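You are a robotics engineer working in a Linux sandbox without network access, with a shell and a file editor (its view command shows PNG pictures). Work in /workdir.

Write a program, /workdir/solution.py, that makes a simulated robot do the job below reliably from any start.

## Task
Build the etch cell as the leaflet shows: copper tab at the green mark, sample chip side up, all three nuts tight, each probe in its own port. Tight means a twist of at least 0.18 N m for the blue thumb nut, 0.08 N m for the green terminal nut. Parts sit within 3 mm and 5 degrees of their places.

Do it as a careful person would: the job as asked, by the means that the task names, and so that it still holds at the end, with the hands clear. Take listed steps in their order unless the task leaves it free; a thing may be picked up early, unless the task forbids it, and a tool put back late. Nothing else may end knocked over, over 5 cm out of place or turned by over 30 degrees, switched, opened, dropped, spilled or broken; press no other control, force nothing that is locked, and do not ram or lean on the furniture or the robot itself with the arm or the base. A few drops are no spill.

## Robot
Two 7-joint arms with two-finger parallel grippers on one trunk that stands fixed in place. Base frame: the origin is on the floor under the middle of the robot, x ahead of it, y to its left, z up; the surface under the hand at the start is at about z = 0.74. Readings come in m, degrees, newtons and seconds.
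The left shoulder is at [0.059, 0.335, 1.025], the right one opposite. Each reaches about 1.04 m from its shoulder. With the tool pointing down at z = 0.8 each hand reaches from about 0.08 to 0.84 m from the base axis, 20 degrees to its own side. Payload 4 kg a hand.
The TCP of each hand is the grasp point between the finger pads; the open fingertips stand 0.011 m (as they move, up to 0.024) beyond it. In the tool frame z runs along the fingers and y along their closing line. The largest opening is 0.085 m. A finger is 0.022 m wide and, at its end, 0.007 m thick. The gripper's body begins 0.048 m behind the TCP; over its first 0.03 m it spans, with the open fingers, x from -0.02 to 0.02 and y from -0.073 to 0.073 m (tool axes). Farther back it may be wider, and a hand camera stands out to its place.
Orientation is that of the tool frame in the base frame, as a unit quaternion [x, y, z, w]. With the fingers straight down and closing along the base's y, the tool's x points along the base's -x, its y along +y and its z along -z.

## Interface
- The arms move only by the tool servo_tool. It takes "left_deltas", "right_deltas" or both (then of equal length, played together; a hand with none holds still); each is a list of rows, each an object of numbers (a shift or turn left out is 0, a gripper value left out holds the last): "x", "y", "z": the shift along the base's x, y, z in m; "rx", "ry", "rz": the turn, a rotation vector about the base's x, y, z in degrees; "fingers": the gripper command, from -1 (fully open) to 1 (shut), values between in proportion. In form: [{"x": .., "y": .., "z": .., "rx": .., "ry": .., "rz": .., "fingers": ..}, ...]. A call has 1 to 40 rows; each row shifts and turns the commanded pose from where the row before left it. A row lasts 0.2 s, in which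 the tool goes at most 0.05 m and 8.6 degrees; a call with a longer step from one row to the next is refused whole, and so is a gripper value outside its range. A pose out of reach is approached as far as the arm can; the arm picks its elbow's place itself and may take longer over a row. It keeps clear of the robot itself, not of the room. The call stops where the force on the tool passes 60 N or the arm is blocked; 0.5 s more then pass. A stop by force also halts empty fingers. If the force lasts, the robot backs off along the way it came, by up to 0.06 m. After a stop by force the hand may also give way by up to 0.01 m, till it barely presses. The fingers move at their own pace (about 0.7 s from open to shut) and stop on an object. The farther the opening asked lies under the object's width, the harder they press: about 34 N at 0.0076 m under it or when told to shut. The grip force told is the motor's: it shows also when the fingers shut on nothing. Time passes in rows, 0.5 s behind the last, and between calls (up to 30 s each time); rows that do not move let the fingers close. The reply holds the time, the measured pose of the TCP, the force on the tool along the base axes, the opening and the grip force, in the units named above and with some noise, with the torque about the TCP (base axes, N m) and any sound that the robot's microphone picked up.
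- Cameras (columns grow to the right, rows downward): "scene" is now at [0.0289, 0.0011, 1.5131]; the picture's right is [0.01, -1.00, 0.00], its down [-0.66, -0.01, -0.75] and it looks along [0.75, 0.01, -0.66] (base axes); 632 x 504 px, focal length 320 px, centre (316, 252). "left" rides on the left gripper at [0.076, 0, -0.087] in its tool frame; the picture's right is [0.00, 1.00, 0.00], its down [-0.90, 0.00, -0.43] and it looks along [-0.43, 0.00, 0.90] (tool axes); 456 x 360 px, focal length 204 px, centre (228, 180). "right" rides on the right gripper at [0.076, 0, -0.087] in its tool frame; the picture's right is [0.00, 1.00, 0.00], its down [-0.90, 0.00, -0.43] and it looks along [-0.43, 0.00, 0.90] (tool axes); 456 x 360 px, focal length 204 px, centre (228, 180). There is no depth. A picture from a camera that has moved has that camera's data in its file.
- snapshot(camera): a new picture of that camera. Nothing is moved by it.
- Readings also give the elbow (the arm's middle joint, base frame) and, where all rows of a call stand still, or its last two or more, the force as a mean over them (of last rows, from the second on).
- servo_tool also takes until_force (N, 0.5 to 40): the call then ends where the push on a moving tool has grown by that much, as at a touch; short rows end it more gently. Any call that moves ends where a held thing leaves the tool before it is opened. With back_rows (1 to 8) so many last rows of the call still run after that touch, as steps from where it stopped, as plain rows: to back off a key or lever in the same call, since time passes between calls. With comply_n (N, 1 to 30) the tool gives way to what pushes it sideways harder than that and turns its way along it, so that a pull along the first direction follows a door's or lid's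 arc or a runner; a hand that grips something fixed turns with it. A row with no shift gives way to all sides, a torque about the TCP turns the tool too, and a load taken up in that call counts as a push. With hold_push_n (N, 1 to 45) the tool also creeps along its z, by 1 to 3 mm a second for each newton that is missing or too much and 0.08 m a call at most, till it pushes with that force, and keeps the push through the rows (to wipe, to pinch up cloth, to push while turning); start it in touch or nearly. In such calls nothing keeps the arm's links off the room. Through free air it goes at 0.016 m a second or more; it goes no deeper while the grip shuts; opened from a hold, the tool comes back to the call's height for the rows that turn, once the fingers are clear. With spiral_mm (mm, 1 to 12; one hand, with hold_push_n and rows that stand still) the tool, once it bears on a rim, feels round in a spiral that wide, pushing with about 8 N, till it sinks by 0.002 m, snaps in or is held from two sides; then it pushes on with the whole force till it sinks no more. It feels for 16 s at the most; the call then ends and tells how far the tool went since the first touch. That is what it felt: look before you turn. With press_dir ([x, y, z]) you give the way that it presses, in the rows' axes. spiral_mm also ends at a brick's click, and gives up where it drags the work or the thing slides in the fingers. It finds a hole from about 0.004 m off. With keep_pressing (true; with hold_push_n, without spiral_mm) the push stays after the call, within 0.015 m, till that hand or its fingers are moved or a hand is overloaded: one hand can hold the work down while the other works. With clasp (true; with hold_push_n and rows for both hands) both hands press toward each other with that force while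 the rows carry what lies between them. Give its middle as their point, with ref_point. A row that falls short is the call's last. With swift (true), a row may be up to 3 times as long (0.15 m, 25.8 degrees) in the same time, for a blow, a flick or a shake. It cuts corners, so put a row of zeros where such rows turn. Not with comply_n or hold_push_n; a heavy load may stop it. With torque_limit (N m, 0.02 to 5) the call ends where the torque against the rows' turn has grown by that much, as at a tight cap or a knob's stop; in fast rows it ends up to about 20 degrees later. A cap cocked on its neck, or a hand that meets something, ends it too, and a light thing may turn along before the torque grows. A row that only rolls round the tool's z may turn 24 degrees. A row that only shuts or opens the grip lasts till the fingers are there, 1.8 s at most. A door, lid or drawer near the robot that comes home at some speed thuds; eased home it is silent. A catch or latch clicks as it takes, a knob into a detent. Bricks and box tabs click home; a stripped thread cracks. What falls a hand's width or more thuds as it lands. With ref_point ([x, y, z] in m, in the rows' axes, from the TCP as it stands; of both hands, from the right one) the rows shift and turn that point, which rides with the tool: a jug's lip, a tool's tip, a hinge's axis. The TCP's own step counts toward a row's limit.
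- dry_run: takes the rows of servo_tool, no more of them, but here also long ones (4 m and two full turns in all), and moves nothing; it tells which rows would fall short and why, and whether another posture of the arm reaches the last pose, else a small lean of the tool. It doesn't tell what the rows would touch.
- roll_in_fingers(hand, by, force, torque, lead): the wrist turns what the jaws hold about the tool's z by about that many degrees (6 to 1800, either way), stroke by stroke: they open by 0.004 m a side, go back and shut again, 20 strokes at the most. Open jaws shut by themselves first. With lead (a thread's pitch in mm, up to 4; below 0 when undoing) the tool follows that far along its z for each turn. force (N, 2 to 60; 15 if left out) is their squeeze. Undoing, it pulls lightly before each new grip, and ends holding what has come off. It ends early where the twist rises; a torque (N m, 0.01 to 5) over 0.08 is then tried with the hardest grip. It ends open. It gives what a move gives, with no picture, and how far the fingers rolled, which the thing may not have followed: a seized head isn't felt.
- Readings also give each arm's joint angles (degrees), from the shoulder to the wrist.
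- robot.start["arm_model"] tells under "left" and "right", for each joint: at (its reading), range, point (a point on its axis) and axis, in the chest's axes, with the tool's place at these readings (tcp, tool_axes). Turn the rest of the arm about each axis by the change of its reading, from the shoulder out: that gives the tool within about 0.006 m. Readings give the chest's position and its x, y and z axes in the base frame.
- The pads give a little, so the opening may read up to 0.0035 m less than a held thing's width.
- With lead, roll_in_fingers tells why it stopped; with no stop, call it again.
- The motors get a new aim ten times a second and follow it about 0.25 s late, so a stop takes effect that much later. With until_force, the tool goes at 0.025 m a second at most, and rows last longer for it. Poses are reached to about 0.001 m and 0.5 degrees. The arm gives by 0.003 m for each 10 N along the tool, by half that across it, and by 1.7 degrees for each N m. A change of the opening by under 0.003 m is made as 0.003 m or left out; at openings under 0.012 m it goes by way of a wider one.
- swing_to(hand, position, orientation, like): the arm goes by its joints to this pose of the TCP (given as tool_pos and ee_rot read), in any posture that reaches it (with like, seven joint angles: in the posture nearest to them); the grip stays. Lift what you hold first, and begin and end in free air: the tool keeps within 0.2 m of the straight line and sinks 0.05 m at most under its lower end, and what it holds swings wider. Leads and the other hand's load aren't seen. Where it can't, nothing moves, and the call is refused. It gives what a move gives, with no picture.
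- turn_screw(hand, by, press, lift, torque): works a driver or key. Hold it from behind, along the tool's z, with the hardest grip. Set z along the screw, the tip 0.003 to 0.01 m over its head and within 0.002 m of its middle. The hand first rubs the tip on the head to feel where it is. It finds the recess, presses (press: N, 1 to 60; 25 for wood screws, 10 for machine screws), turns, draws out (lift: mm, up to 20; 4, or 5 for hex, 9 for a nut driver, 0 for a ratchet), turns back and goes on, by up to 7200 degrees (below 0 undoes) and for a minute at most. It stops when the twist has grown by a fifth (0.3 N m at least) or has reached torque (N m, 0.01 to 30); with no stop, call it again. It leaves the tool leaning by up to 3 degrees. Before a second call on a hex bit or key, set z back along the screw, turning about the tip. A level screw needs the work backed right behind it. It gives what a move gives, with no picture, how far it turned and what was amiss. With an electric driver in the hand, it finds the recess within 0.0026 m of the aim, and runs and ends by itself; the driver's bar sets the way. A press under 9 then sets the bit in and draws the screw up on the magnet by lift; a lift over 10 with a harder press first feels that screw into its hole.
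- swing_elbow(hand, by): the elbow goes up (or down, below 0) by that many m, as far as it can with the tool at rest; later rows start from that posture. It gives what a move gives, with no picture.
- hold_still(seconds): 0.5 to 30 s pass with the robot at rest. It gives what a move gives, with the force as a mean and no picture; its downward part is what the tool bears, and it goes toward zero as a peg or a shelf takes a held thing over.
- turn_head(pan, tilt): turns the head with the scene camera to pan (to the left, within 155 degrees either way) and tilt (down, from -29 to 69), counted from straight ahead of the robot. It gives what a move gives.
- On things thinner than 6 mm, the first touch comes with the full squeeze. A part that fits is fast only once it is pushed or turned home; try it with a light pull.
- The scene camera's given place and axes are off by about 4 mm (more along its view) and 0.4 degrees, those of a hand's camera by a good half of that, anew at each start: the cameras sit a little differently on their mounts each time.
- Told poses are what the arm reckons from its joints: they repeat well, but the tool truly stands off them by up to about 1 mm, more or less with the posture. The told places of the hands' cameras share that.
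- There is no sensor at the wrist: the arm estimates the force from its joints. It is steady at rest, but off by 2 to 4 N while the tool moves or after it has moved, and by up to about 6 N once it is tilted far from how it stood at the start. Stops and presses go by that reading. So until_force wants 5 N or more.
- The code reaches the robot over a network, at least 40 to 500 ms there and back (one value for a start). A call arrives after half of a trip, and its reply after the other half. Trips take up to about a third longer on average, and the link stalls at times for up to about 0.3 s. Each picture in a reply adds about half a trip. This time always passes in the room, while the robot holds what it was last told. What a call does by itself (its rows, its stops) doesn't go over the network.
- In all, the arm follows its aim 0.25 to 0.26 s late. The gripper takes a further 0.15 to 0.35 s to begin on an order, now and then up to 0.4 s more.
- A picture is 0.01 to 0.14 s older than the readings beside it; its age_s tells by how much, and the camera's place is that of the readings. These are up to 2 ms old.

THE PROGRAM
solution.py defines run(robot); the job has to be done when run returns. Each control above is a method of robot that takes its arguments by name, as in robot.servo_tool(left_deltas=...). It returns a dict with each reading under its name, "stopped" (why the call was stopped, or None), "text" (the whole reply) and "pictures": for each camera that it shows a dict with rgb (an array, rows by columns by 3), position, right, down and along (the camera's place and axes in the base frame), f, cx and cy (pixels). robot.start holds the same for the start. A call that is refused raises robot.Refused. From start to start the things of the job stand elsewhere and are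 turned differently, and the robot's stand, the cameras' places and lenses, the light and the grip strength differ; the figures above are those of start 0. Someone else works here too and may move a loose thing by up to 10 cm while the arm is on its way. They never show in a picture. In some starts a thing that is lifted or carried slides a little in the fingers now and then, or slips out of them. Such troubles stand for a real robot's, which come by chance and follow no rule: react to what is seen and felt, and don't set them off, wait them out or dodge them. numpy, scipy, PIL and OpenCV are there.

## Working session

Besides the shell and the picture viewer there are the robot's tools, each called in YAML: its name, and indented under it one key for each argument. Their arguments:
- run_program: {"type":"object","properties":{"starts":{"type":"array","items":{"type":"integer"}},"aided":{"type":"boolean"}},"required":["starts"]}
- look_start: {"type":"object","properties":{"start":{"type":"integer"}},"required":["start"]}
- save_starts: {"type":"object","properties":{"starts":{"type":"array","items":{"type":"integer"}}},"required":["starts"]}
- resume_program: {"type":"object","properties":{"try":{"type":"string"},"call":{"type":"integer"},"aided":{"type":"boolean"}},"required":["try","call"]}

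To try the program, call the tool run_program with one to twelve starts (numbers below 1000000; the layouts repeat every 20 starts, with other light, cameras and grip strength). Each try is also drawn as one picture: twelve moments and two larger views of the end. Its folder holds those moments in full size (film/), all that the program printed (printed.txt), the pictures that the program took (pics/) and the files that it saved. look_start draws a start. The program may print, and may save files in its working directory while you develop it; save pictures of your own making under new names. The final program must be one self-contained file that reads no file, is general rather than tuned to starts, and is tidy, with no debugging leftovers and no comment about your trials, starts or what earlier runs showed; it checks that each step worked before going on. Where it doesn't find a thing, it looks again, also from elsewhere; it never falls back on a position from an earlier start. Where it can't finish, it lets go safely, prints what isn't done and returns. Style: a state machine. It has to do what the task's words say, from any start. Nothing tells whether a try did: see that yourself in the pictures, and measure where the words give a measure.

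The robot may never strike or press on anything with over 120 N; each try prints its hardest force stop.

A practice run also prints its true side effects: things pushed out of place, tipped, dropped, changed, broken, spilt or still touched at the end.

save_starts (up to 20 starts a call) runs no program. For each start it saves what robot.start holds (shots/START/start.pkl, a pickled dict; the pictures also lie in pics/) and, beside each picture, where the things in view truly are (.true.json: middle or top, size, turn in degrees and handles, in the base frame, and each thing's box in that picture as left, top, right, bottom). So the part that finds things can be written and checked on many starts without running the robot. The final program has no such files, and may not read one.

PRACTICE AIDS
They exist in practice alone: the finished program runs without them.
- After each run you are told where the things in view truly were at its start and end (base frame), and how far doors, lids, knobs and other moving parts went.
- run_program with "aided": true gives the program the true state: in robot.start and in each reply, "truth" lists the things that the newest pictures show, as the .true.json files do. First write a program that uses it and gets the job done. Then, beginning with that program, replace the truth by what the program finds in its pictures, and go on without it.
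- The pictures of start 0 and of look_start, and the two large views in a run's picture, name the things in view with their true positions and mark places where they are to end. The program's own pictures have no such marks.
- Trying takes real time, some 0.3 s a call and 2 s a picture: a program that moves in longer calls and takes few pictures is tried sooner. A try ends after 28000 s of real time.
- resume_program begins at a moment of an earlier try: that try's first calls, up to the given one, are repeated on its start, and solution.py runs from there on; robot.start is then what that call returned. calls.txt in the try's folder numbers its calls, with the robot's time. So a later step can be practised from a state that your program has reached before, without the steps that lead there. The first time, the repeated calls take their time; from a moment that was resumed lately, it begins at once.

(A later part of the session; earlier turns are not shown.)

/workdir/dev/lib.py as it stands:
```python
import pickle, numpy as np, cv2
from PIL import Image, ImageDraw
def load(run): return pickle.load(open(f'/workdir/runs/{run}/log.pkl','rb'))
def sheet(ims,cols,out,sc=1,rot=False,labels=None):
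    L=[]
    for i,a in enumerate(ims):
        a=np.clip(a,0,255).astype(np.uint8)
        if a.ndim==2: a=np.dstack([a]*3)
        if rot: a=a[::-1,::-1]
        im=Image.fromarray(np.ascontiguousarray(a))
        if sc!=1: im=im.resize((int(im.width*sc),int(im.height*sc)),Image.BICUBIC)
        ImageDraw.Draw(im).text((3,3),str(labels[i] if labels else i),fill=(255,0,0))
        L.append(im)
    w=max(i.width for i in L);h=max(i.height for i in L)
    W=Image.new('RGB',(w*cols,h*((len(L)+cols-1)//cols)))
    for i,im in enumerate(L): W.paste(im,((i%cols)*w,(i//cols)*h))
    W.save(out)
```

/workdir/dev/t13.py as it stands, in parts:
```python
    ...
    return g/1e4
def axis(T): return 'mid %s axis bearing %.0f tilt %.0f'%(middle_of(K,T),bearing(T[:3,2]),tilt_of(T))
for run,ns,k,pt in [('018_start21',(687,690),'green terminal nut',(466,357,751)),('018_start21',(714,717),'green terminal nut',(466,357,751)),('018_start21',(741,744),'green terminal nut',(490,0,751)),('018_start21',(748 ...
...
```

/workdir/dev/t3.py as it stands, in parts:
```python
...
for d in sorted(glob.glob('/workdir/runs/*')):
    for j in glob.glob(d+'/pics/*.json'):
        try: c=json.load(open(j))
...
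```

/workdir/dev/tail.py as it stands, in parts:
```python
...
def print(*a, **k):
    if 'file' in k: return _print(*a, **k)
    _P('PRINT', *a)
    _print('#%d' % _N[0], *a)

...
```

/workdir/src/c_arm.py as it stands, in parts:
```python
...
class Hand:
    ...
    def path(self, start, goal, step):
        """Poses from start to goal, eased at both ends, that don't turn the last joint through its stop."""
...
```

```bash
cd /workdir; cat dev/tail.py; cat dev/build.sh dev/res.sh dev/lg.sh; cat dev/show.py; cat dev/mock.py
```

```text
# ======================================= DEV ONLY ============================================
import os as _os, pickle as _pk, json as _js, time as _tm, traceback as _tb, sys as _sys, io as _io
_CFG = _js.load(open('/workdir/dev/cfg.json'))
_LOG = None
_N = [0]; _LAST = ['left']
def _P(*a):
    print(*a, file=_LOG, flush=True)
def _ps(T):
    return 'None' if T is None else '[%.1f %.1f %.1f y%.1f t%.1f]' % (*T[:3, 3], yaw_of(T), tilt_of(T))
def _d(a, b):
    d = inv(a) @ b
    return '(%.2f %.2f %.2f | %.1f %.1f %.1f)' % (*d[:3, 3], *turn_between(np.eye(4), d))
_print = print
def print(*a, **k):
    if 'file' in k: return _print(*a, **k)
    _P('PRINT', *a)
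    _print('#%d' % _N[0], *a)

_call = Link.call
def _logged_call(self, control, **kw):
    t = _tm.time()
    try:
        r = _call(self, control, **kw)
    except Trouble as e:
        _P('  REFUSED', control, e); raise
    if control != 'dry_run' or _CFG.get('count_dry', True): _N[0] += 1
    h = kw.get('hand') or kw.get('camera') or ('left' if 'left_deltas' in kw else 'right')
    R = self.readings
    if control == 'snapshot':
        p = dict(r['pictures'][h]); cv2.imwrite('views/%03d.png' % _N[0], p.pop('rgb')[..., ::-1])
        _pk.dump((p, 1000 * np.array(R[h + '_tool_pos']) - _HE.get(h, 0) * UP, h, 1000 * R[h + '_opening']), open('views/%03d.pkl' % _N[0], 'wb'))
    elif control == 'hold_still' and kw['seconds'] == 0.5:
        h = _LAST[0]; _P('  #%d hold %s F %s' % (_N[0], np.round(np.array(R[h + '_tool_pos']) * 1000, 1).tolist(), R.get(h + '_mean force')))
    elif control == 'dry_run':
        _P('  #%d dry %s' % (_N[0], r['text'][:200]))
    else:
        rows = kw.get(h + '_deltas', []); _LAST[0] = h
        extra = {k: v for k, v in kw.items() if 'deltas' not in k and k not in ('hand', 'position', 'orientation', 'like')}
        _P('  #%d t%.0f %s %s n%d %s pos %s F %s open %.1f gf %.0f j %s %s' % (_N[0], R['time_s'], control[:5], h[0], len(rows), extra or '', np.round(np.array(R[h + '_tool_pos']) * 1000, 1).tolist(), R[h + '_contact_force'], 1000 * R[h + '_opening'], R[h + '_grasp_force'], [int(v) for v in R[h + '_joint angles']], 'STOP ' + r['stopped'][:110] if r['stopped'] else '') + (' yaw %.0f tq %s' % (yaw_of(frame(turn=Rotation.from_quat(R[h + '_ee_rot']).as_rotvec(degrees=True)) @ DOWN), R[h + '_wrist_torque'][2]) if 'torque_limit' in kw or control == 'roll_in_fingers' else ''))
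        known = ('time_s', 'left', 'right', 'chest', 'head', 'stopped')
        rest = [l for l in r['text'].split('\n') if not l.startswith(known)]
        if rest: _P('     ', ' | '.join(rest)[:400])
    return r
Link.call = _logged_call

_look = Hand.look
def _logged_look(self):
    _HE[self.name] = self.height_error
    v = _look(self); v.n = _N[0]; v.opening = self.opening
    _META[v.n] = (self.name, v.opening)
    return v
Hand.look = _logged_look
_META = {}; _FITS = []; _HE = {}
_DEPTH = [0]
def _wrap_fit(f, name):
    def g(kind, guess, views, *a, **k):
        _DEPTH[0] += 1
        try: fit = f(kind, guess, views, *a, **k)
        finally: _DEPTH[0] -= 1
        if not _DEPTH[0]:
            ns = [v.n for v in views]
            G = guess if np.ndim(guess) == 2 else centred_at(kind, guess)
            _P('    %s %s %s q%.2f %s d%s' % (name, kind.name + '(over)' * (kind is OVERTURNED_LID), ns, fit.quality, _ps(fit.pose), _d(G, fit.pose)))
            _FITS.append((name, 'OVER' if kind is OVERTURNED_LID else kind.name, ns, G, fit.pose, fit.quality))
        return fit
    return g
fit_edges = _wrap_fit(fit_edges, 'edge'); fit_round = _wrap_fit(fit_round, 'round'); fit_any_way_up = _wrap_fit(fit_any_way_up, 'any'); fit_patch = _wrap_fit(fit_patch, 'patch')
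_cal = calibrate
def calibrate(views, base):
    f = _cal(views, base); _P('    calibrate', np.round(views[0].mount, 2), _ps(f.pose), 'q%.2f' % f.quality); return f

_ct = chip_turn
def chip_turn(pose, views):
    t = _ct(pose, views); print('chip_turn %.1f' % t); return t
_wb = white_balance
def white_balance(views, base):
    g = _wb(views, base); _P('    gains', np.round(g, 2)); return g
if _CFG.get('troubles'): MOST_TROUBLES = _CFG['troubles']
if _CFG.get('lenient'):
    _check = Job.check
    def _lenient(self):
        try: return _check(self)
        except Trouble as e:
            if 'not seen in its seat' not in str(e): raise
            print('LENIENT', self.step.kind.name, e)
            self.thing.pose, self.thing.seated = self.world.seat(self.step), True; self.done[self.step] = self.thing
            return State.NEXT_STEP
    Job.check = _lenient
_KINDS = {k.name: k for k in [BASE, PLATE_TRAY, CELL_TRAY, LEAFLET] + [s.kind for s in STEPS]}
_KINDS['OVER'] = OVERTURNED_LID
class _Pickler(_pk.Pickler):
    def persistent_id(self, o):
        if o is OVERTURNED_LID: return ('kind', 'OVER')
        if isinstance(o, (Slab, Round)): return ('kind', o.name)
        if isinstance(o, Step): return ('step', STEPS.index(o))
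        if isinstance(o, State): return ('state', o.name)
        if isinstance(o, Link): return ('link',)
        if isinstance(o, type) and o in (Job, Hand, World, Thing, Plan, Target): return ('cls', o.__name__)
        if isinstance(o, View): return ('view', o.n, o.mount, o.gains)
def _save(job, name):
    with open(name, 'wb') as f: _Pickler(f).dump(job)
def _view(folder, n, mount, gains=None):
    p, tcp, name, opening = _pk.load(open('%s/views/%03d.pkl' % (folder, n), 'rb'))
    p['rgb'] = cv2.imread('%s/views/%03d.png' % (folder, n))[..., ::-1]
    v = View(p, tcp, mount, np.ones(3, np.float32) if gains is None else gains, opening); v.n = n
    return v
def _load(name, link):
    class U(_pk.Unpickler):
        def persistent_load(self, i):
            if i[0] == 'view':
                try: return _view(_os.path.dirname(_os.path.dirname(name)), *i[1:])
                except Exception: return None
            return {'kind': lambda: _KINDS[i[1]], 'step': lambda: STEPS[i[1]], 'state': lambda: State[i[1]], 'link': lambda: link, 'cls': lambda: globals()[i[1]]}[i[0]]()
    job = U(open(name, 'rb')).load()
    job.views = [v for v in job.views if v is not None]
    for h in job.hands: h.__dict__.setdefault('gains', np.ones(3, np.float32))
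    return job

def run(robot):
    global _LOG
    _LOG = open('log.txt', 'w'); _os.makedirs('states', exist_ok=True); _os.makedirs('views', exist_ok=True)
    t0 = _tm.time(); _prev = None
    if _CFG.get('resume'):
        link = Link(robot); job = _load(_CFG['resume'], link)
        link.readings = {**_pk.load(open(_CFG['resume'] + '.r', 'rb')), **link.readings}
        _N[0] = int(_os.path.basename(_CFG['resume']).split('_')[0])
    else:
        job = Job(robot)
    if _CFG.get('patch'): globals()['job'] = job; exec(open(_CFG['patch']).read(), globals())
    try:
        while job.state is not State.DONE:
            name = 'states/%04d_%s' % (_N[0], job.state.name)
            _save(job, name); _pk.dump({k: v for k, v in job.link.readings.items() if k not in ('pictures', 'truth')}, open(name + '.r', 'wb'))
            _pk.dump(dict(meta=_META, fits=_FITS, mounts={h.name: h.mount for h in job.hands}, gains={h.name: h.gains for h in job.hands}), open('meta.pkl', 'wb'))
            _P('== %s %s call %d real %.0f' % (job.state.name, job.step.kind.name, _N[0], _tm.time() - t0))
            if job.state is State.PICK:
                p = job.plan; _P('    plan', p.hand.name, 'seat' if job.to_seat else 'spot', 'grip', _d(np.eye(4) @ DOWN, p.grip), 'take', _ps(p.start @ p.grip @ DOWN), 'leave', _ps(p.goal @ p.grip @ DOWN))
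            if job.state is State.NEXT_STEP and _prev is State.SURVEY:
                for t in job.world.things(): _P('    found', t.kind.name, _ps(t.pose))
                miss = [t.kind.name for t in job.world.parts if t.pose is None]
                if miss: _print('not found in survey', miss)
            if _CFG.get('stop') and job.state.name == _CFG['stop'][0] and len(job.done) >= _CFG['stop'][1]: break
            _prev = job.state; job.state = job.advance()
    except Exception:
        _P(_tb.format_exc()); _print(_tb.format_exc()[-700:])
    _pk.dump(dict(meta=_META, fits=_FITS, mounts={h.name: h.mount for h in job.hands}, gains={h.name: h.gains for h in job.hands}), open('meta.pkl', 'wb'))
    _print('steps done', len(job.done), 'calls', _N[0], 'real %.0f' % (_tm.time() - t0), 'cpu %.0f' % _tm.process_time(), 'MB', __import__('resource').getrusage(0).ru_maxrss // 1024)
#!/bin/bash
# build.sh dev '{"stop":["NEXT_STEP",0]}' | build.sh final
cd /workdir
if [ "$1" = dev ]; then cat src/*.py dev/tail.py > solution.py; echo "${2:-{\}}" > dev/cfg.json; else cat src/*.py > solution.py; fi
python3 -m py_compile solution.py && rm -rf __pycache__
#!/bin/bash
# res.sh RUN STATEFILE ['extra json'] : build for resuming
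cd /workdir; d=$(ls -d runs/$1* | head -1); f=$(ls $d/states/$2* | grep -v '\.r$' | tail -1); echo $f
dev/build.sh dev "{\"resume\":\"/workdir/$f\"${3:+,$3}}"
#!/bin/bash
# lg.sh RUN from_call to_call : part of the log
f=$(ls -d /workdir/runs/$1* | head -1)/log.txt
awk -v a=$2 -v b=${3:-99999} '{ if (match($0,/^  #[0-9]+/)) n=substr($1,2)+0; if (n>=a && n<=b) print }' $f | grep -v " hold " | sed "s/{'until_force': \([0-9]*\)[.0]*}/u\1/; s/servo //; s/, /,/g; s/ j \[[^]]*\]//; s/the force on the tool changed by as much as was asked.*/force/" | cut -c1-${4:-170}
# show.py RUN cols scale n[,crop]... : views with the last fits drawn (rotated 180); crop 'c' = centre half
from core import *
run=sys.argv[1]; run=int(run) if run.isdigit() else run; M=meta(run); ims=[]; sc=float(sys.argv[3])
for a in sys.argv[4:]:
    n=int(a.rstrip('cn')); v=getview(run,n,M); last={}
    for name,k,ns,G,P,q in M['fits']:
        if n in ns and (q>.3 or k not in last): last[k]=P
    v.rgb=np.float32(v.orig)
    if 'c' in a:
        im=overlay(v,[] if 'n' in a else [(KINDS[k],P) for k,P in last.items()],2*sc); h,w=im.shape[:2]; im=im[h//6:h//6+h//2,w//4:w*3//4]
    else: im=overlay(v,[] if 'n' in a else [(KINDS[k],P) for k,P in last.items()],sc)
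    ims.append(im)
sheet(ims,int(sys.argv[2]),'/workdir/pics/a.png',1,True,sys.argv[4:])
import os,glob,sys,json,time
os.environ['OMP_NUM_THREADS']='1'
import __main__
src=''.join(open(f).read() for f in sorted(glob.glob('/workdir/src/*.py')))+open('/workdir/dev/tail.py').read()
open('/workdir/dev/cell_all.py','w').write(src)
G=__main__.__dict__
exec(compile(src,'/workdir/dev/cell_all.py','exec'),G)
G['_LOG']=open('/dev/null','w')
import pickle,numpy as np
np.set_printoptions(precision=2,suppress=True,linewidth=200)
def loadjob(path):
    path=[f for f in glob.glob('/workdir/runs/'+path) if not f.endswith('.r')][0]
    class R: start=pickle.load(open(path+'.r','rb'))
    link=G['Link'](R); job=G['_load'](path,link)
    G['Hand'].can_follow=lambda s,p:True; G['Job'].use=lambda s,h:setattr(s,'hand',h); job.__dict__={**dict(fumbles=0,drags=0,doubted=None),**job.__dict__}
    return job
G['loadjob']=loadjob
```

```bash
cd /workdir; cat dev/core.py | head -60; ls runs/046_start1086/pics | sed -n '150,175p' | tr '\n' ' '; cat > dev/fp.py <<'EOF'
# fp.py RUN from to [cols scale] : tool poses and montage of a final-build run's pictures
import sys,glob,json,os,numpy as np,cv2
from scipy.spatial.transform import Rotation
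run=glob.glob('/workdir/runs/'+sys.argv[1]+'*')[0]; a,b=int(sys.argv[2]),int(sys.argv[3])
cols=int(sys.argv[4]) if len(sys.argv)>4 else 4; sc=float(sys.argv[5]) if len(sys.argv)>5 else .8
snaps=[int(l.split()[0]) for l in open(run+'/calls.txt') if 'snapshot' in l]
fs=sorted(f for f in glob.glob(run+'/pics/*.json') if not os.path.basename(f).startswith('000'))
Rc=np.array([[0,1,0],[-.9,0,-.43],[-.43,0,.9]]).T; u,_,vt=np.linalg.svd(Rc); Rc=u@vt
ims=[]
for n,f in zip(snaps,fs):
    if not a<=n<=b: continue
    j=json.load(open(f)); R=np.array([j['right'],j['down'],j['along']]).T@Rc.T
    p=1000*np.array(j['position'])-R@np.array([76,0,-87.])
    print(n,os.path.basename(f),np.round(p).tolist(),'z-axis',np.round(R[:,2],2).tolist(),'tilt %.0f'%np.degrees(np.arccos(-R[2,2])),'camyaw %.0f'%np.degrees(np.arctan2(R[1,0],R[0,0])))
    im=cv2.resize(cv2.rotate(cv2.imread(f[:-4]+'png'),cv2.ROTATE_180),None,fx=sc,fy=sc,interpolation=cv2.INTER_AREA); cv2.putText(im,str(n),(4,18),0,.6,(0,0,255),2); ims.append(im)
while len(ims)%cols: ims.append(np.zeros_like(ims[0]))
cv2.imwrite('/workdir/pics/a.png',np.vstack([np.hstack(ims[i:i+cols]) for i in range(0,len(ims),cols)]))
EOF
python3 dev/fp.py 046_start1086 380 545 6 .6
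```

```text
import os,glob
os.environ['OMP_NUM_THREADS']='1'
exec(compile(''.join(open(f).read() for f in sorted(glob.glob('/workdir/src/*.py'))),'/workdir/dev/cell_all.py','exec'))
open('/workdir/dev/cell_all.py','w').write(''.join(open(f).read() for f in sorted(glob.glob('/workdir/src/*.py'))))
import pickle,json,time
from lib import sheet,load
np.set_printoptions(precision=2,suppress=True,linewidth=200)
def overlay(view,items,sc=2):
    im=cv2.resize(view.rgb,None,fx=sc,fy=sc,interpolation=cv2.INTER_CUBIC).clip(0,255).astype(np.uint8).copy()
    for kind,pose in items:
        if pose is None: continue
        P=edge_samples(kind)[0] if isinstance(kind,Slab) else kind.hull()
        for u in (view.project(carry(pose,P))+.5)*sc-.5:
            if 0<=u[0]<im.shape[1]-1 and 0<=u[1]<im.shape[0]-1: im[int(round(u[1])),int(round(u[0]))]=(255,0,255)
    return im
def ps(T): return 'None' if T is None else '[%.1f %.1f %.1f yaw %.1f tilt %.1f]'%(*T[:3,3],yaw_of(T),tilt_of(T))

import sys
def rundir(n): return sorted(glob.glob('/workdir/runs/%03d_*'%n))[0] if isinstance(n,int) else glob.glob('/workdir/runs/'+n+'*')[0]
def meta(run): return pickle.load(open(rundir(run)+'/meta.pkl','rb'))
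def getview(run,n,M=None):
    d=rundir(run); p,tcp,name,opening=pickle.load(open('%s/views/%03d.pkl'%(d,n),'rb'))
    p['rgb']=cv2.imread('%s/views/%03d.png'%(d,n))[...,::-1]
    M=M or meta(run); v=View(p,tcp,M['mounts'][name],M.get('gains',{}).get(name,np.ones(3,np.float32)),opening); v.n=n; v.orig=p['rgb']; return v
KINDS={k.name:k for k in [BASE,PLATE_TRAY,CELL_TRAY,LEAFLET]+[s.kind for s in STEPS]}
KINDS['OVER']=OVERTURNED_LID
345_right.png 355_right.json 355_right.png 358_right.json 358_right.png 362_right.json 362_right.png 365_right.json 365_right.png 370_right.json 370_right.png 378_right.json 378_right.png 381_right.json 381_right.png 385_right.json 385_right.png 388_right.json 388_right.png 393_right.json 393_right.png 400_right.json 400_right.png 404_right.json 404_right.png 407_right.json 381 427_right.json [611.0, -427.0, 880.0] z-axis [-0.0, 0.0, -1.0] tilt nan camyaw 6
384 430_right.json [602.0, -418.0, 880.0] z-axis [-0.0, -0.0, -1.0] tilt nan camyaw 85
389 435_right.json [601.0, -428.0, 803.0] z-axis [-0.0, 0.0, -1.0] tilt nan camyaw 60
395 441_right.json [601.0, -428.0, 826.0] z-axis [0.01, -0.0, -1.0] tilt nan camyaw 60
398 445_right.json [669.0, -180.0, 880.0] z-axis [0.0, 0.0, -1.0] tilt 1 camyaw 90
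401 448_right.json [669.0, -181.0, 847.0] z-axis [0.0, 0.0, -1.0] tilt nan camyaw 90
404 451_right.json [669.0, -180.0, 846.0] z-axis [0.0, 0.0, -1.0] tilt nan camyaw 90
407 454_right.json [669.0, -178.0, 844.0] z-axis [-0.0, 0.01, -1.0] tilt 1 camyaw 90
410 457_right.json [669.0, -178.0, 834.0] z-axis [-0.0, 0.01, -1.0] tilt 1 camyaw 90
419 466_right.json [677.0, -172.0, 894.0] z-axis [-0.0, -0.0, -1.0] tilt nan camyaw 30
422 469_right.json [666.0, -168.0, 894.0] z-axis [0.0, 0.0, -1.0] tilt 1 camyaw 110
426 474_right.json [525.0, -333.0, 880.0] z-axis [-0.0, 0.0, -1.0] tilt 0 camyaw 15
429 477_right.json [515.0, -326.0, 880.0] z-axis [0.0, 0.0, -1.0] tilt 1 camyaw 95
434 482_right.json [516.0, -335.0, 808.0] z-axis [-0.0, 0.0, -1.0] tilt 1 camyaw 75
440 488_right.json [516.0, -335.0, 830.0] z-axis [0.0, -0.0, -1.0] tilt nan camyaw 75
444 492_right.json [668.0, -5.0, 880.0] z-axis [-0.0, -0.01, -1.0] tilt 1 camyaw 105
447 495_right.json [668.0, -9.0, 851.0] z-axis [-0.0, 0.0, -1.0] tilt nan camyaw 105
450 498_right.json [668.0, -8.0, 850.0] z-axis [-0.0, 0.0, -1.0] tilt nan camyaw 105
453 501_right.json [668.0, -7.0, 848.0] z-axis [-0.0, 0.0, -1.0] tilt 0 camyaw 105
456 505_right.json [668.0, -7.0, 838.0] z-axis [-0.0, 0.0, -1.0] tilt nan camyaw 105
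477 529_right.json [676.0, -1.0, 907.0] z-axis [-0.0, 0.0, -1.0] tilt nan camyaw 43
480 532_right.json [663.0, 1.0, 907.0] z-axis [-0.0, -0.0, -1.0] tilt 0 camyaw 123
484 536_right.json [624.0, -526.0, 879.0] z-axis [0.0, 0.0, -1.0] tilt nan camyaw -3
487 539_right.json [616.0, -516.0, 880.0] z-axis [-0.0, -0.0, -1.0] tilt nan camyaw 76
492 545_right.json [611.0, -514.0, 796.0] z-axis [0.18, -0.68, -0.71] tilt 45 camyaw 105
498 551_right.json [611.0, -515.0, 819.0] z-axis [0.18, -0.68, -0.71] tilt 45 camyaw 105
501 554_right.json [491.0, -50.0, 789.0] z-axis [-0.0, 0.71, -0.71] tilt 45 camyaw 90
510 563_right.json [501.0, -25.0, 878.0] z-axis [-0.01, -0.0, -1.0] tilt 0 camyaw 30
513 566_right.json [488.0, -21.0, 878.0] z-axis [0.0, -0.0, -1.0] tilt 0 camyaw 110
518 572_right.json [489.0, -19.0, 800.0] z-axis [0.1, -0.64, -0.76] tilt 40 camyaw 86
524 578_right.json [489.0, -18.0, 823.0] z-axis [0.1, -0.64, -0.76] tilt 40 camyaw 85
527 581_right.json [487.0, -47.0, 789.0] z-axis [0.19, 0.74, -0.64] tilt 50 camyaw 75
536 590_right.json [495.0, -21.0, 879.0] z-axis [-0.0, -0.0, -1.0] tilt nan camyaw 70
539 593_right.json [484.0, -26.0, 879.0] z-axis [-0.0, -0.0, -1.0] tilt 0 camyaw 150
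544 598_right.json [491.0, -32.0, 799.0] z-axis [-0.0, -0.0, -1.0] tilt 0 camyaw 105/workdir/dev/fp.py:14: RuntimeWarning: invalid value encountered in arccos
  print(n,os.path.basename(f),np.round(p).tolist(),'z-axis',np.round(R[:,2],2).tolist(),'tilt %.0f'%np.degrees(np.arccos(-R[2,2])),'camyaw %.0f'%np.degrees(np.arctan2(R[1,0],R[0,0])))
```

View /workdir/pics/a.png

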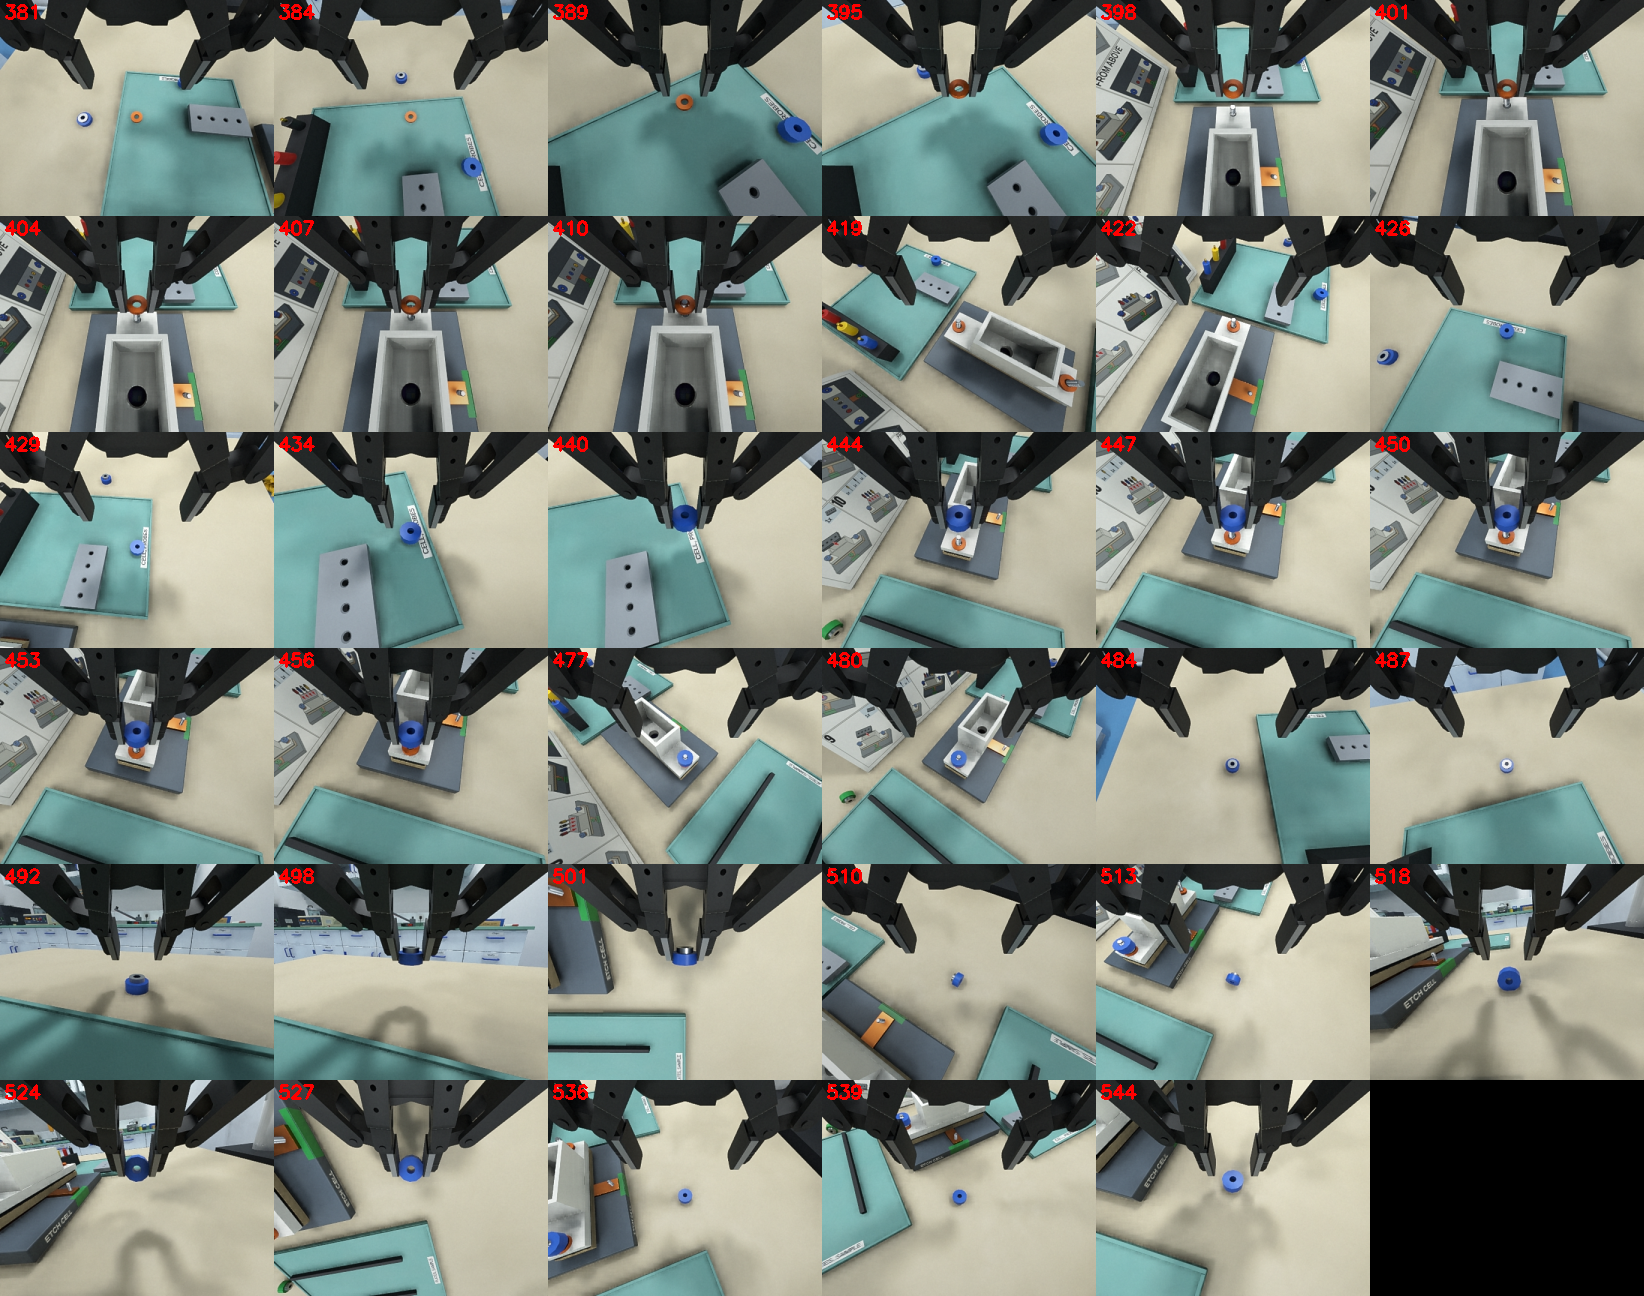

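```bash
cd /workdir; sed -i 's/np.arccos(-R\[2,2\])/np.arccos(np.clip(-R[2,2],-1,1))/' dev/fp.py; python3 dev/fp.py 046_start1086 546 720 6 .6
```

```text
550 604_right.json [492.0, -32.0, 822.0] z-axis [0.0, 0.0, -1.0] tilt 0 camyaw 105
554 609_right.json [668.0, -181.0, 880.0] z-axis [-0.0, -0.0, -1.0] tilt 0 camyaw 90
557 612_right.json [668.0, -177.0, 851.0] z-axis [-0.0, -0.0, -1.0] tilt 0 camyaw 90
560 615_right.json [668.0, -178.0, 838.0] z-axis [0.0, 0.0, -1.0] tilt 0 camyaw 90
578 635_right.json [677.0, -174.0, 914.0] z-axis [-0.0, 0.0, -1.0] tilt 0 camyaw 30
581 638_right.json [666.0, -169.0, 914.0] z-axis [0.0, 0.0, -1.0] tilt 0 camyaw 110
586 644_right.json [669.0, -201.0, 859.0] z-axis [0.02, 0.22, -0.97] tilt 13 camyaw 57
596 654_right.json [683.0, -191.0, 879.0] z-axis [-0.0, -0.0, -1.0] tilt 0 camyaw 8
599 657_right.json [674.0, -183.0, 879.0] z-axis [-0.0, 0.0, -1.0] tilt 0 camyaw 88
603 661_right.json [650.0, 17.0, 881.0] z-axis [0.0, -0.0, -1.0] tilt 0 camyaw 66
606 664_right.json [638.0, 13.0, 881.0] z-axis [-0.01, -0.0, -1.0] tilt 0 camyaw 145
610 668_right.json [670.0, -16.0, 909.0] z-axis [-0.0, 0.0, -1.0] tilt 0 camyaw 43
613 671_right.json [657.0, -15.0, 909.0] z-axis [0.0, -0.0, -1.0] tilt 0 camyaw 122
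618 676_right.json [662.0, -24.0, 855.0] z-axis [-0.0, -0.0, -1.0] tilt 0 camyaw 90
633 692_left.json [541.0, 40.0, 949.0] z-axis [0.0, -0.0, -1.0] tilt 0 camyaw -42
636 695_left.json [640.0, 190.0, 949.0] z-axis [-0.01, -0.0, -1.0] tilt 0 camyaw -24
639 698_left.json [541.0, 330.0, 949.0] z-axis [-0.0, -0.0, -1.0] tilt 0 camyaw -10
642 701_left.json [640.0, 450.0, 949.0] z-axis [-0.0, 0.0, -1.0] tilt 1 camyaw 1
647 706_right.json [542.0, -41.0, 949.0] z-axis [-0.01, -0.0, -1.0] tilt 1 camyaw 41
650 709_right.json [641.0, -191.0, 949.0] z-axis [-0.0, 0.0, -1.0] tilt 0 camyaw 24
653 712_right.json [542.0, -331.0, 949.0] z-axis [0.0, -0.0, -1.0] tilt 0 camyaw 11
656 715_right.json [641.0, -451.0, 949.0] z-axis [0.0, 0.0, -1.0] tilt 0 camyaw -1
660 720_right.json [768.0, -284.0, 905.0] z-axis [0.03, 0.0, -1.0] tilt 2 camyaw -1
663 723_right.json [762.0, -274.0, 906.0] z-axis [0.01, 0.0, -1.0] tilt 1 camyaw 79
667 727_right.json [671.0, -189.0, 911.0] z-axis [-0.0, -0.0, -1.0] tilt 0 camyaw 48
670 730_right.json [658.0, -188.0, 912.0] z-axis [0.0, 0.0, -1.0] tilt 0 camyaw 128
674 734_right.json [664.0, -196.0, 879.0] z-axis [0.0, -0.0, -1.0] tilt 0 camyaw 82
688 749_right.json [671.0, -187.0, 907.0] z-axis [-0.0, 0.0, -1.0] tilt 1 camyaw 48
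691 752_right.json [658.0, -187.0, 907.0] z-axis [0.0, 0.0, -1.0] tilt 1 camyaw 128
695 756_right.json [653.0, -109.0, 898.0] z-axis [-0.0, -0.0, -1.0] tilt 0 camyaw 171
698 759_right.json [653.0, -110.0, 898.0] z-axis [0.0, -0.0, -1.0] tilt 1 camyaw 101
701 762_right.json [653.0, -110.0, 898.0] z-axis [0.0, -0.0, -1.0] tilt 1 camyaw 31
704 765_right.json [653.0, -109.0, 899.0] z-axis [0.0, -0.0, -1.0] tilt 0 camyaw -39
709 770_left.json [801.0, 158.0, 880.0] z-axis [0.16, -0.04, -0.99] tilt 9 camyaw -9
712 773_left.json [795.0, 149.0, 879.0] z-axis [0.15, -0.03, -0.99] tilt 9 camyaw -88
716 778_left.json [801.0, 152.0, 879.0] z-axis [0.17, -0.04, -0.99] tilt 10 camyaw -49
719 781_left.json [792.0, 151.0, 877.0] z-axis [0.14, -0.04, -0.99] tilt 8 camyaw -128
```

View /workdir/pics/a.png

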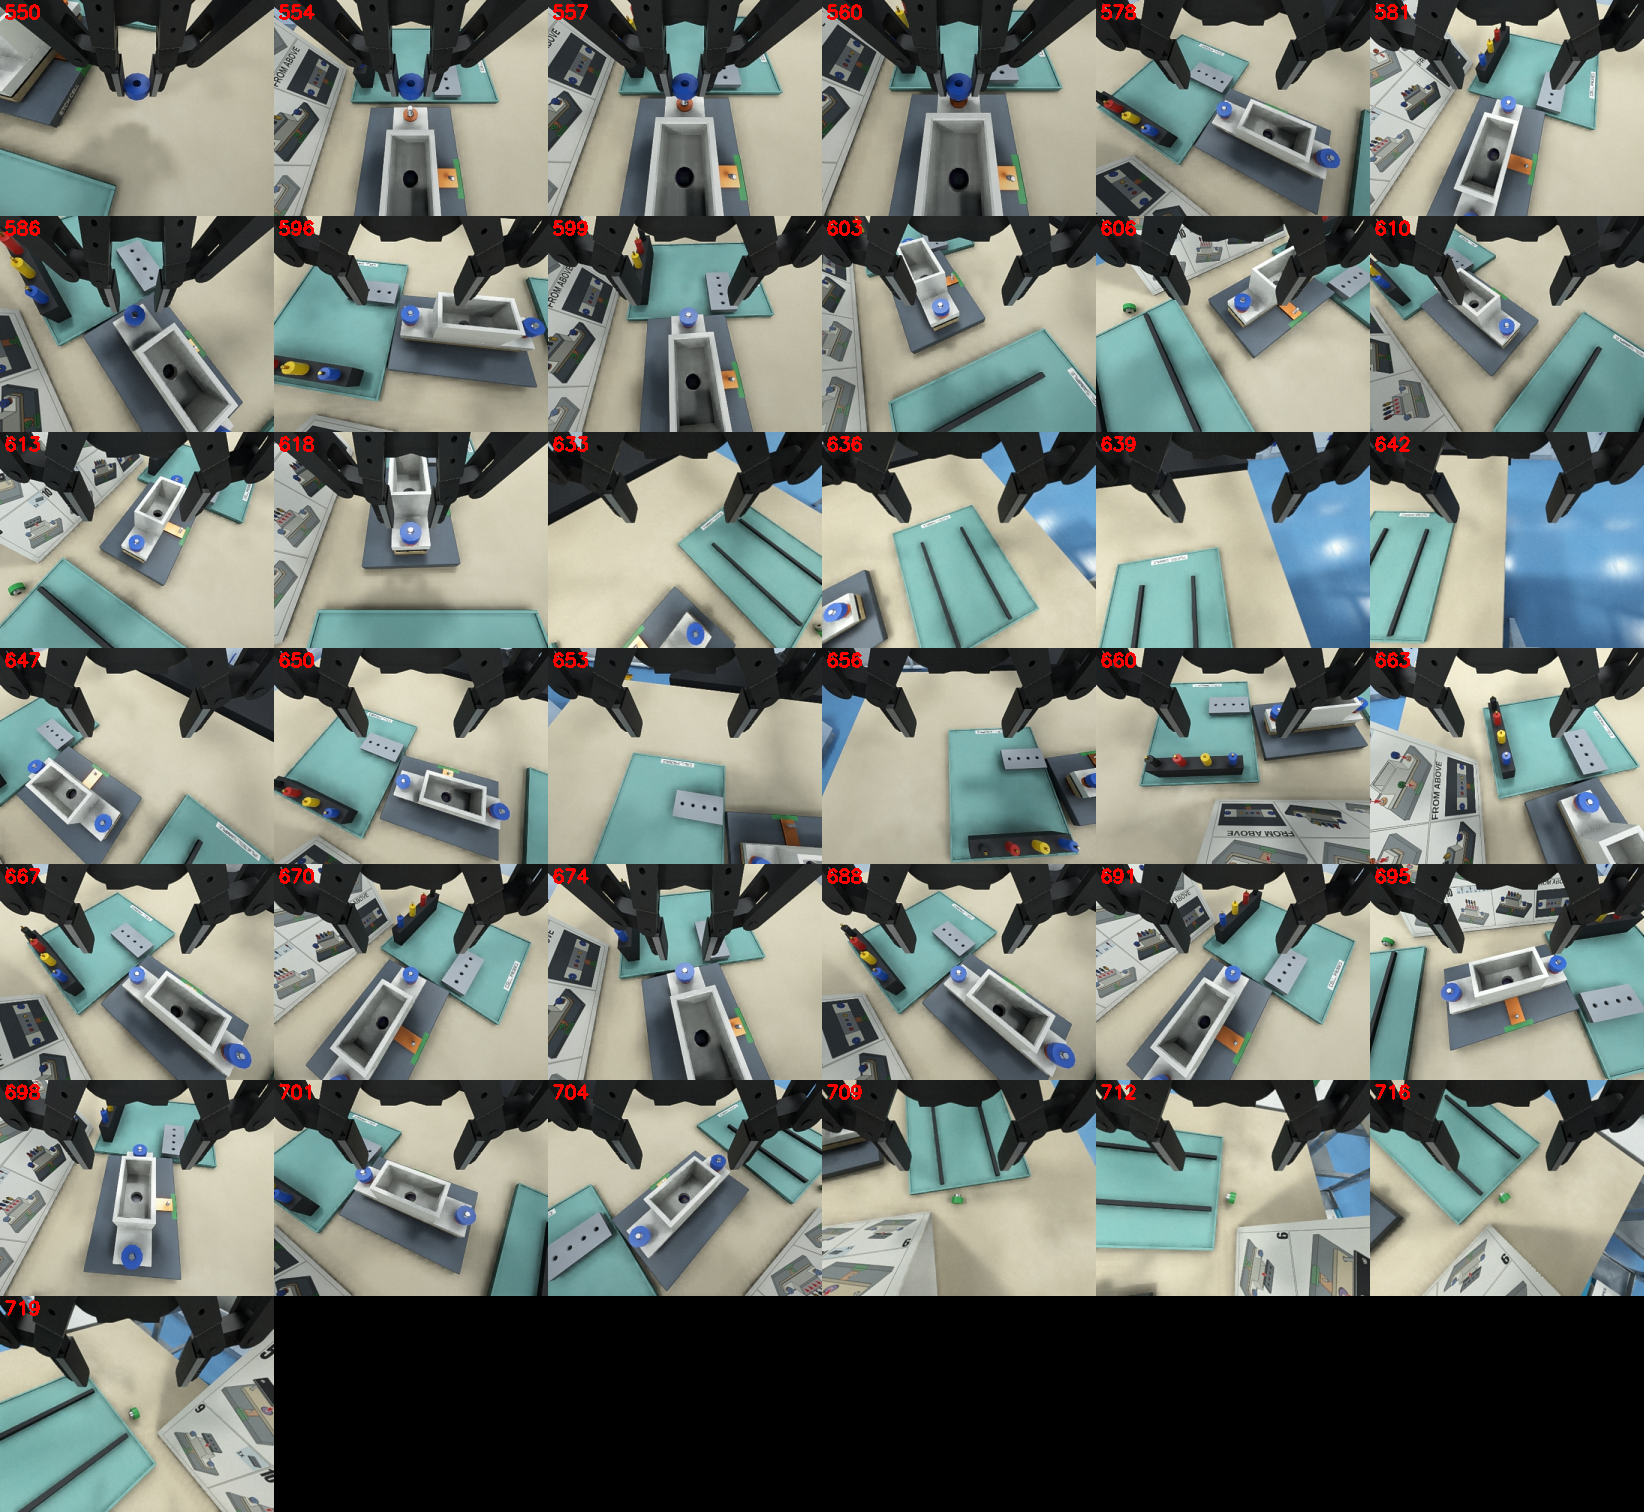

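```bash
cd /workdir; python3 dev/fp.py 046_start1178 425 480 5 .7; grep -n "class Thread" -A12 src/a_model.py; grep -n "^STEPS" -B14 -A22 src/a_model.py; grep -n "LEAFLET" src/*.py
```

```text
428 475_right.json [474.0, -313.0, 880.0] z-axis [-0.0, 0.01, -1.0] tilt 0 camyaw 18
431 478_right.json [463.0, -307.0, 880.0] z-axis [-0.0, 0.0, -1.0] tilt 1 camyaw 97
436 483_right.json [460.0, -331.0, 799.0] z-axis [0.23, 0.68, -0.7] tilt 46 camyaw 87
442 489_right.json [460.0, -331.0, 822.0] z-axis [0.23, 0.68, -0.69] tilt 46 camyaw 86
447 495_right.json [496.0, 38.0, 880.0] z-axis [0.0, 0.0, -1.0] tilt 0 camyaw 36
450 498_right.json [484.0, 40.0, 880.0] z-axis [-0.0, 0.0, -1.0] tilt 0 camyaw 116
454 502_right.json [467.0, 160.0, 881.0] z-axis [-0.0, 0.01, -1.0] tilt 0 camyaw 85
457 505_right.json [457.0, 152.0, 880.0] z-axis [-0.0, 0.01, -1.0] tilt 0 camyaw 165
462 510_right.json [453.0, 145.0, 800.0] z-axis [0.66, 0.26, -0.71] tilt 45 camyaw -159
468 516_right.json [451.0, 144.0, 822.0] z-axis [0.66, 0.25, -0.71] tilt 45 camyaw -159
315:class Thread:
316-    pitch: float
317-    length: float               # how far the nut has to be screwed down
318-    tight: float                # the twist in N m that counts as tight
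319-    twist: float                # and the one to tighten it to
320-
321-
322-@dataclass(frozen=True, eq=False)
323-class Step:
324-    """One line of the leaflet: a kind of part and its seat in the frame of the part that guides it."""
325-    kind: object
326-    host: Slab
327-    seat: tuple
325-    kind: object
326-    host: Slab
327-    seat: tuple
328-    entry: float                # how high over its seat the part first meets its guide
329-    play: float                 # how well it has to be lined up with it
330-    thread: Thread = None
331-    drop: float = 0.0           # how high over its seat the fingers have to let go
332-    lowest_tips: float = TIP_GAP    # how far they have to stay over its underside
333-
334-
335-def on_studs(kind, x, z, play=1.1, thread=None):
336-    return Step(kind, BASE, (x, 0, z), STUD_TOP - z, play, thread)
337-
338-
339:STEPS = (
340-    on_studs(COPPER, 0, 21),
341-    on_studs(BEIGE, 0, 26),
342-    Step(CHIP, BEIGE, (0, 0, 0), 10, 0.5, drop=7, lowest_tips=3.8),
343-    on_studs(SEAL, 0, 36),
344-    on_studs(BODY, 0, 41),
345-    *(on_studs(RING, x, 53) for x in (-STUD_X, STUD_X)),
346-    *(on_studs(THUMB_NUT, x, 58, 0.7, Thread(1.25, 7.5, 0.18, 0.3)) for x in (-STUD_X, STUD_X)),
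347-    Step(TERMINAL_NUT, COPPER, (0, TERMINAL_Y, 5), TERMINAL_TOP - 5, 0.7, Thread(1.0, 6, 0.08, 0.16)),
348-    Step(LID, BODY, (0, 0, 49), 6, 0.6, lowest_tips=7.5),
349-    *(Step(kind, LID, (x, 0, -28), 44, 0.5) for kind, x in zip(PROBES[::-1], PORTS_X[::-1])),
350-)
351-
352-
353-# ---------------------------------------------------------------------------------------------
354-# The hand
355-# ---------------------------------------------------------------------------------------------
356-
357-WIDEST = 85.0
358-PAD_HALF = 11.0
359-DOWN = frame(turn=(0, 180, 0))
360-CAMERA_IN_TOOL = frame((76, 0, -87), (0, -25.5, 0)) @ level((0, 0, 0), 90)
361-
src/a_model.py:286:LEAFLET = Slab("leaflet", Colour(), tuple(Box(440, 200, 0, z + 15, x=-288, y=286 + 0.56 * z) for z in range(0, 270, 15)), ())
src/e_world.py:36:        things = [self.base, self.plate_tray, self.cell_tray, Thing(LEAFLET, self.cell_tray.pose), *self.parts]
src/e_world.py:41:        return [thing for thing in self.things(but) if thing.kind is not LEAFLET]
```

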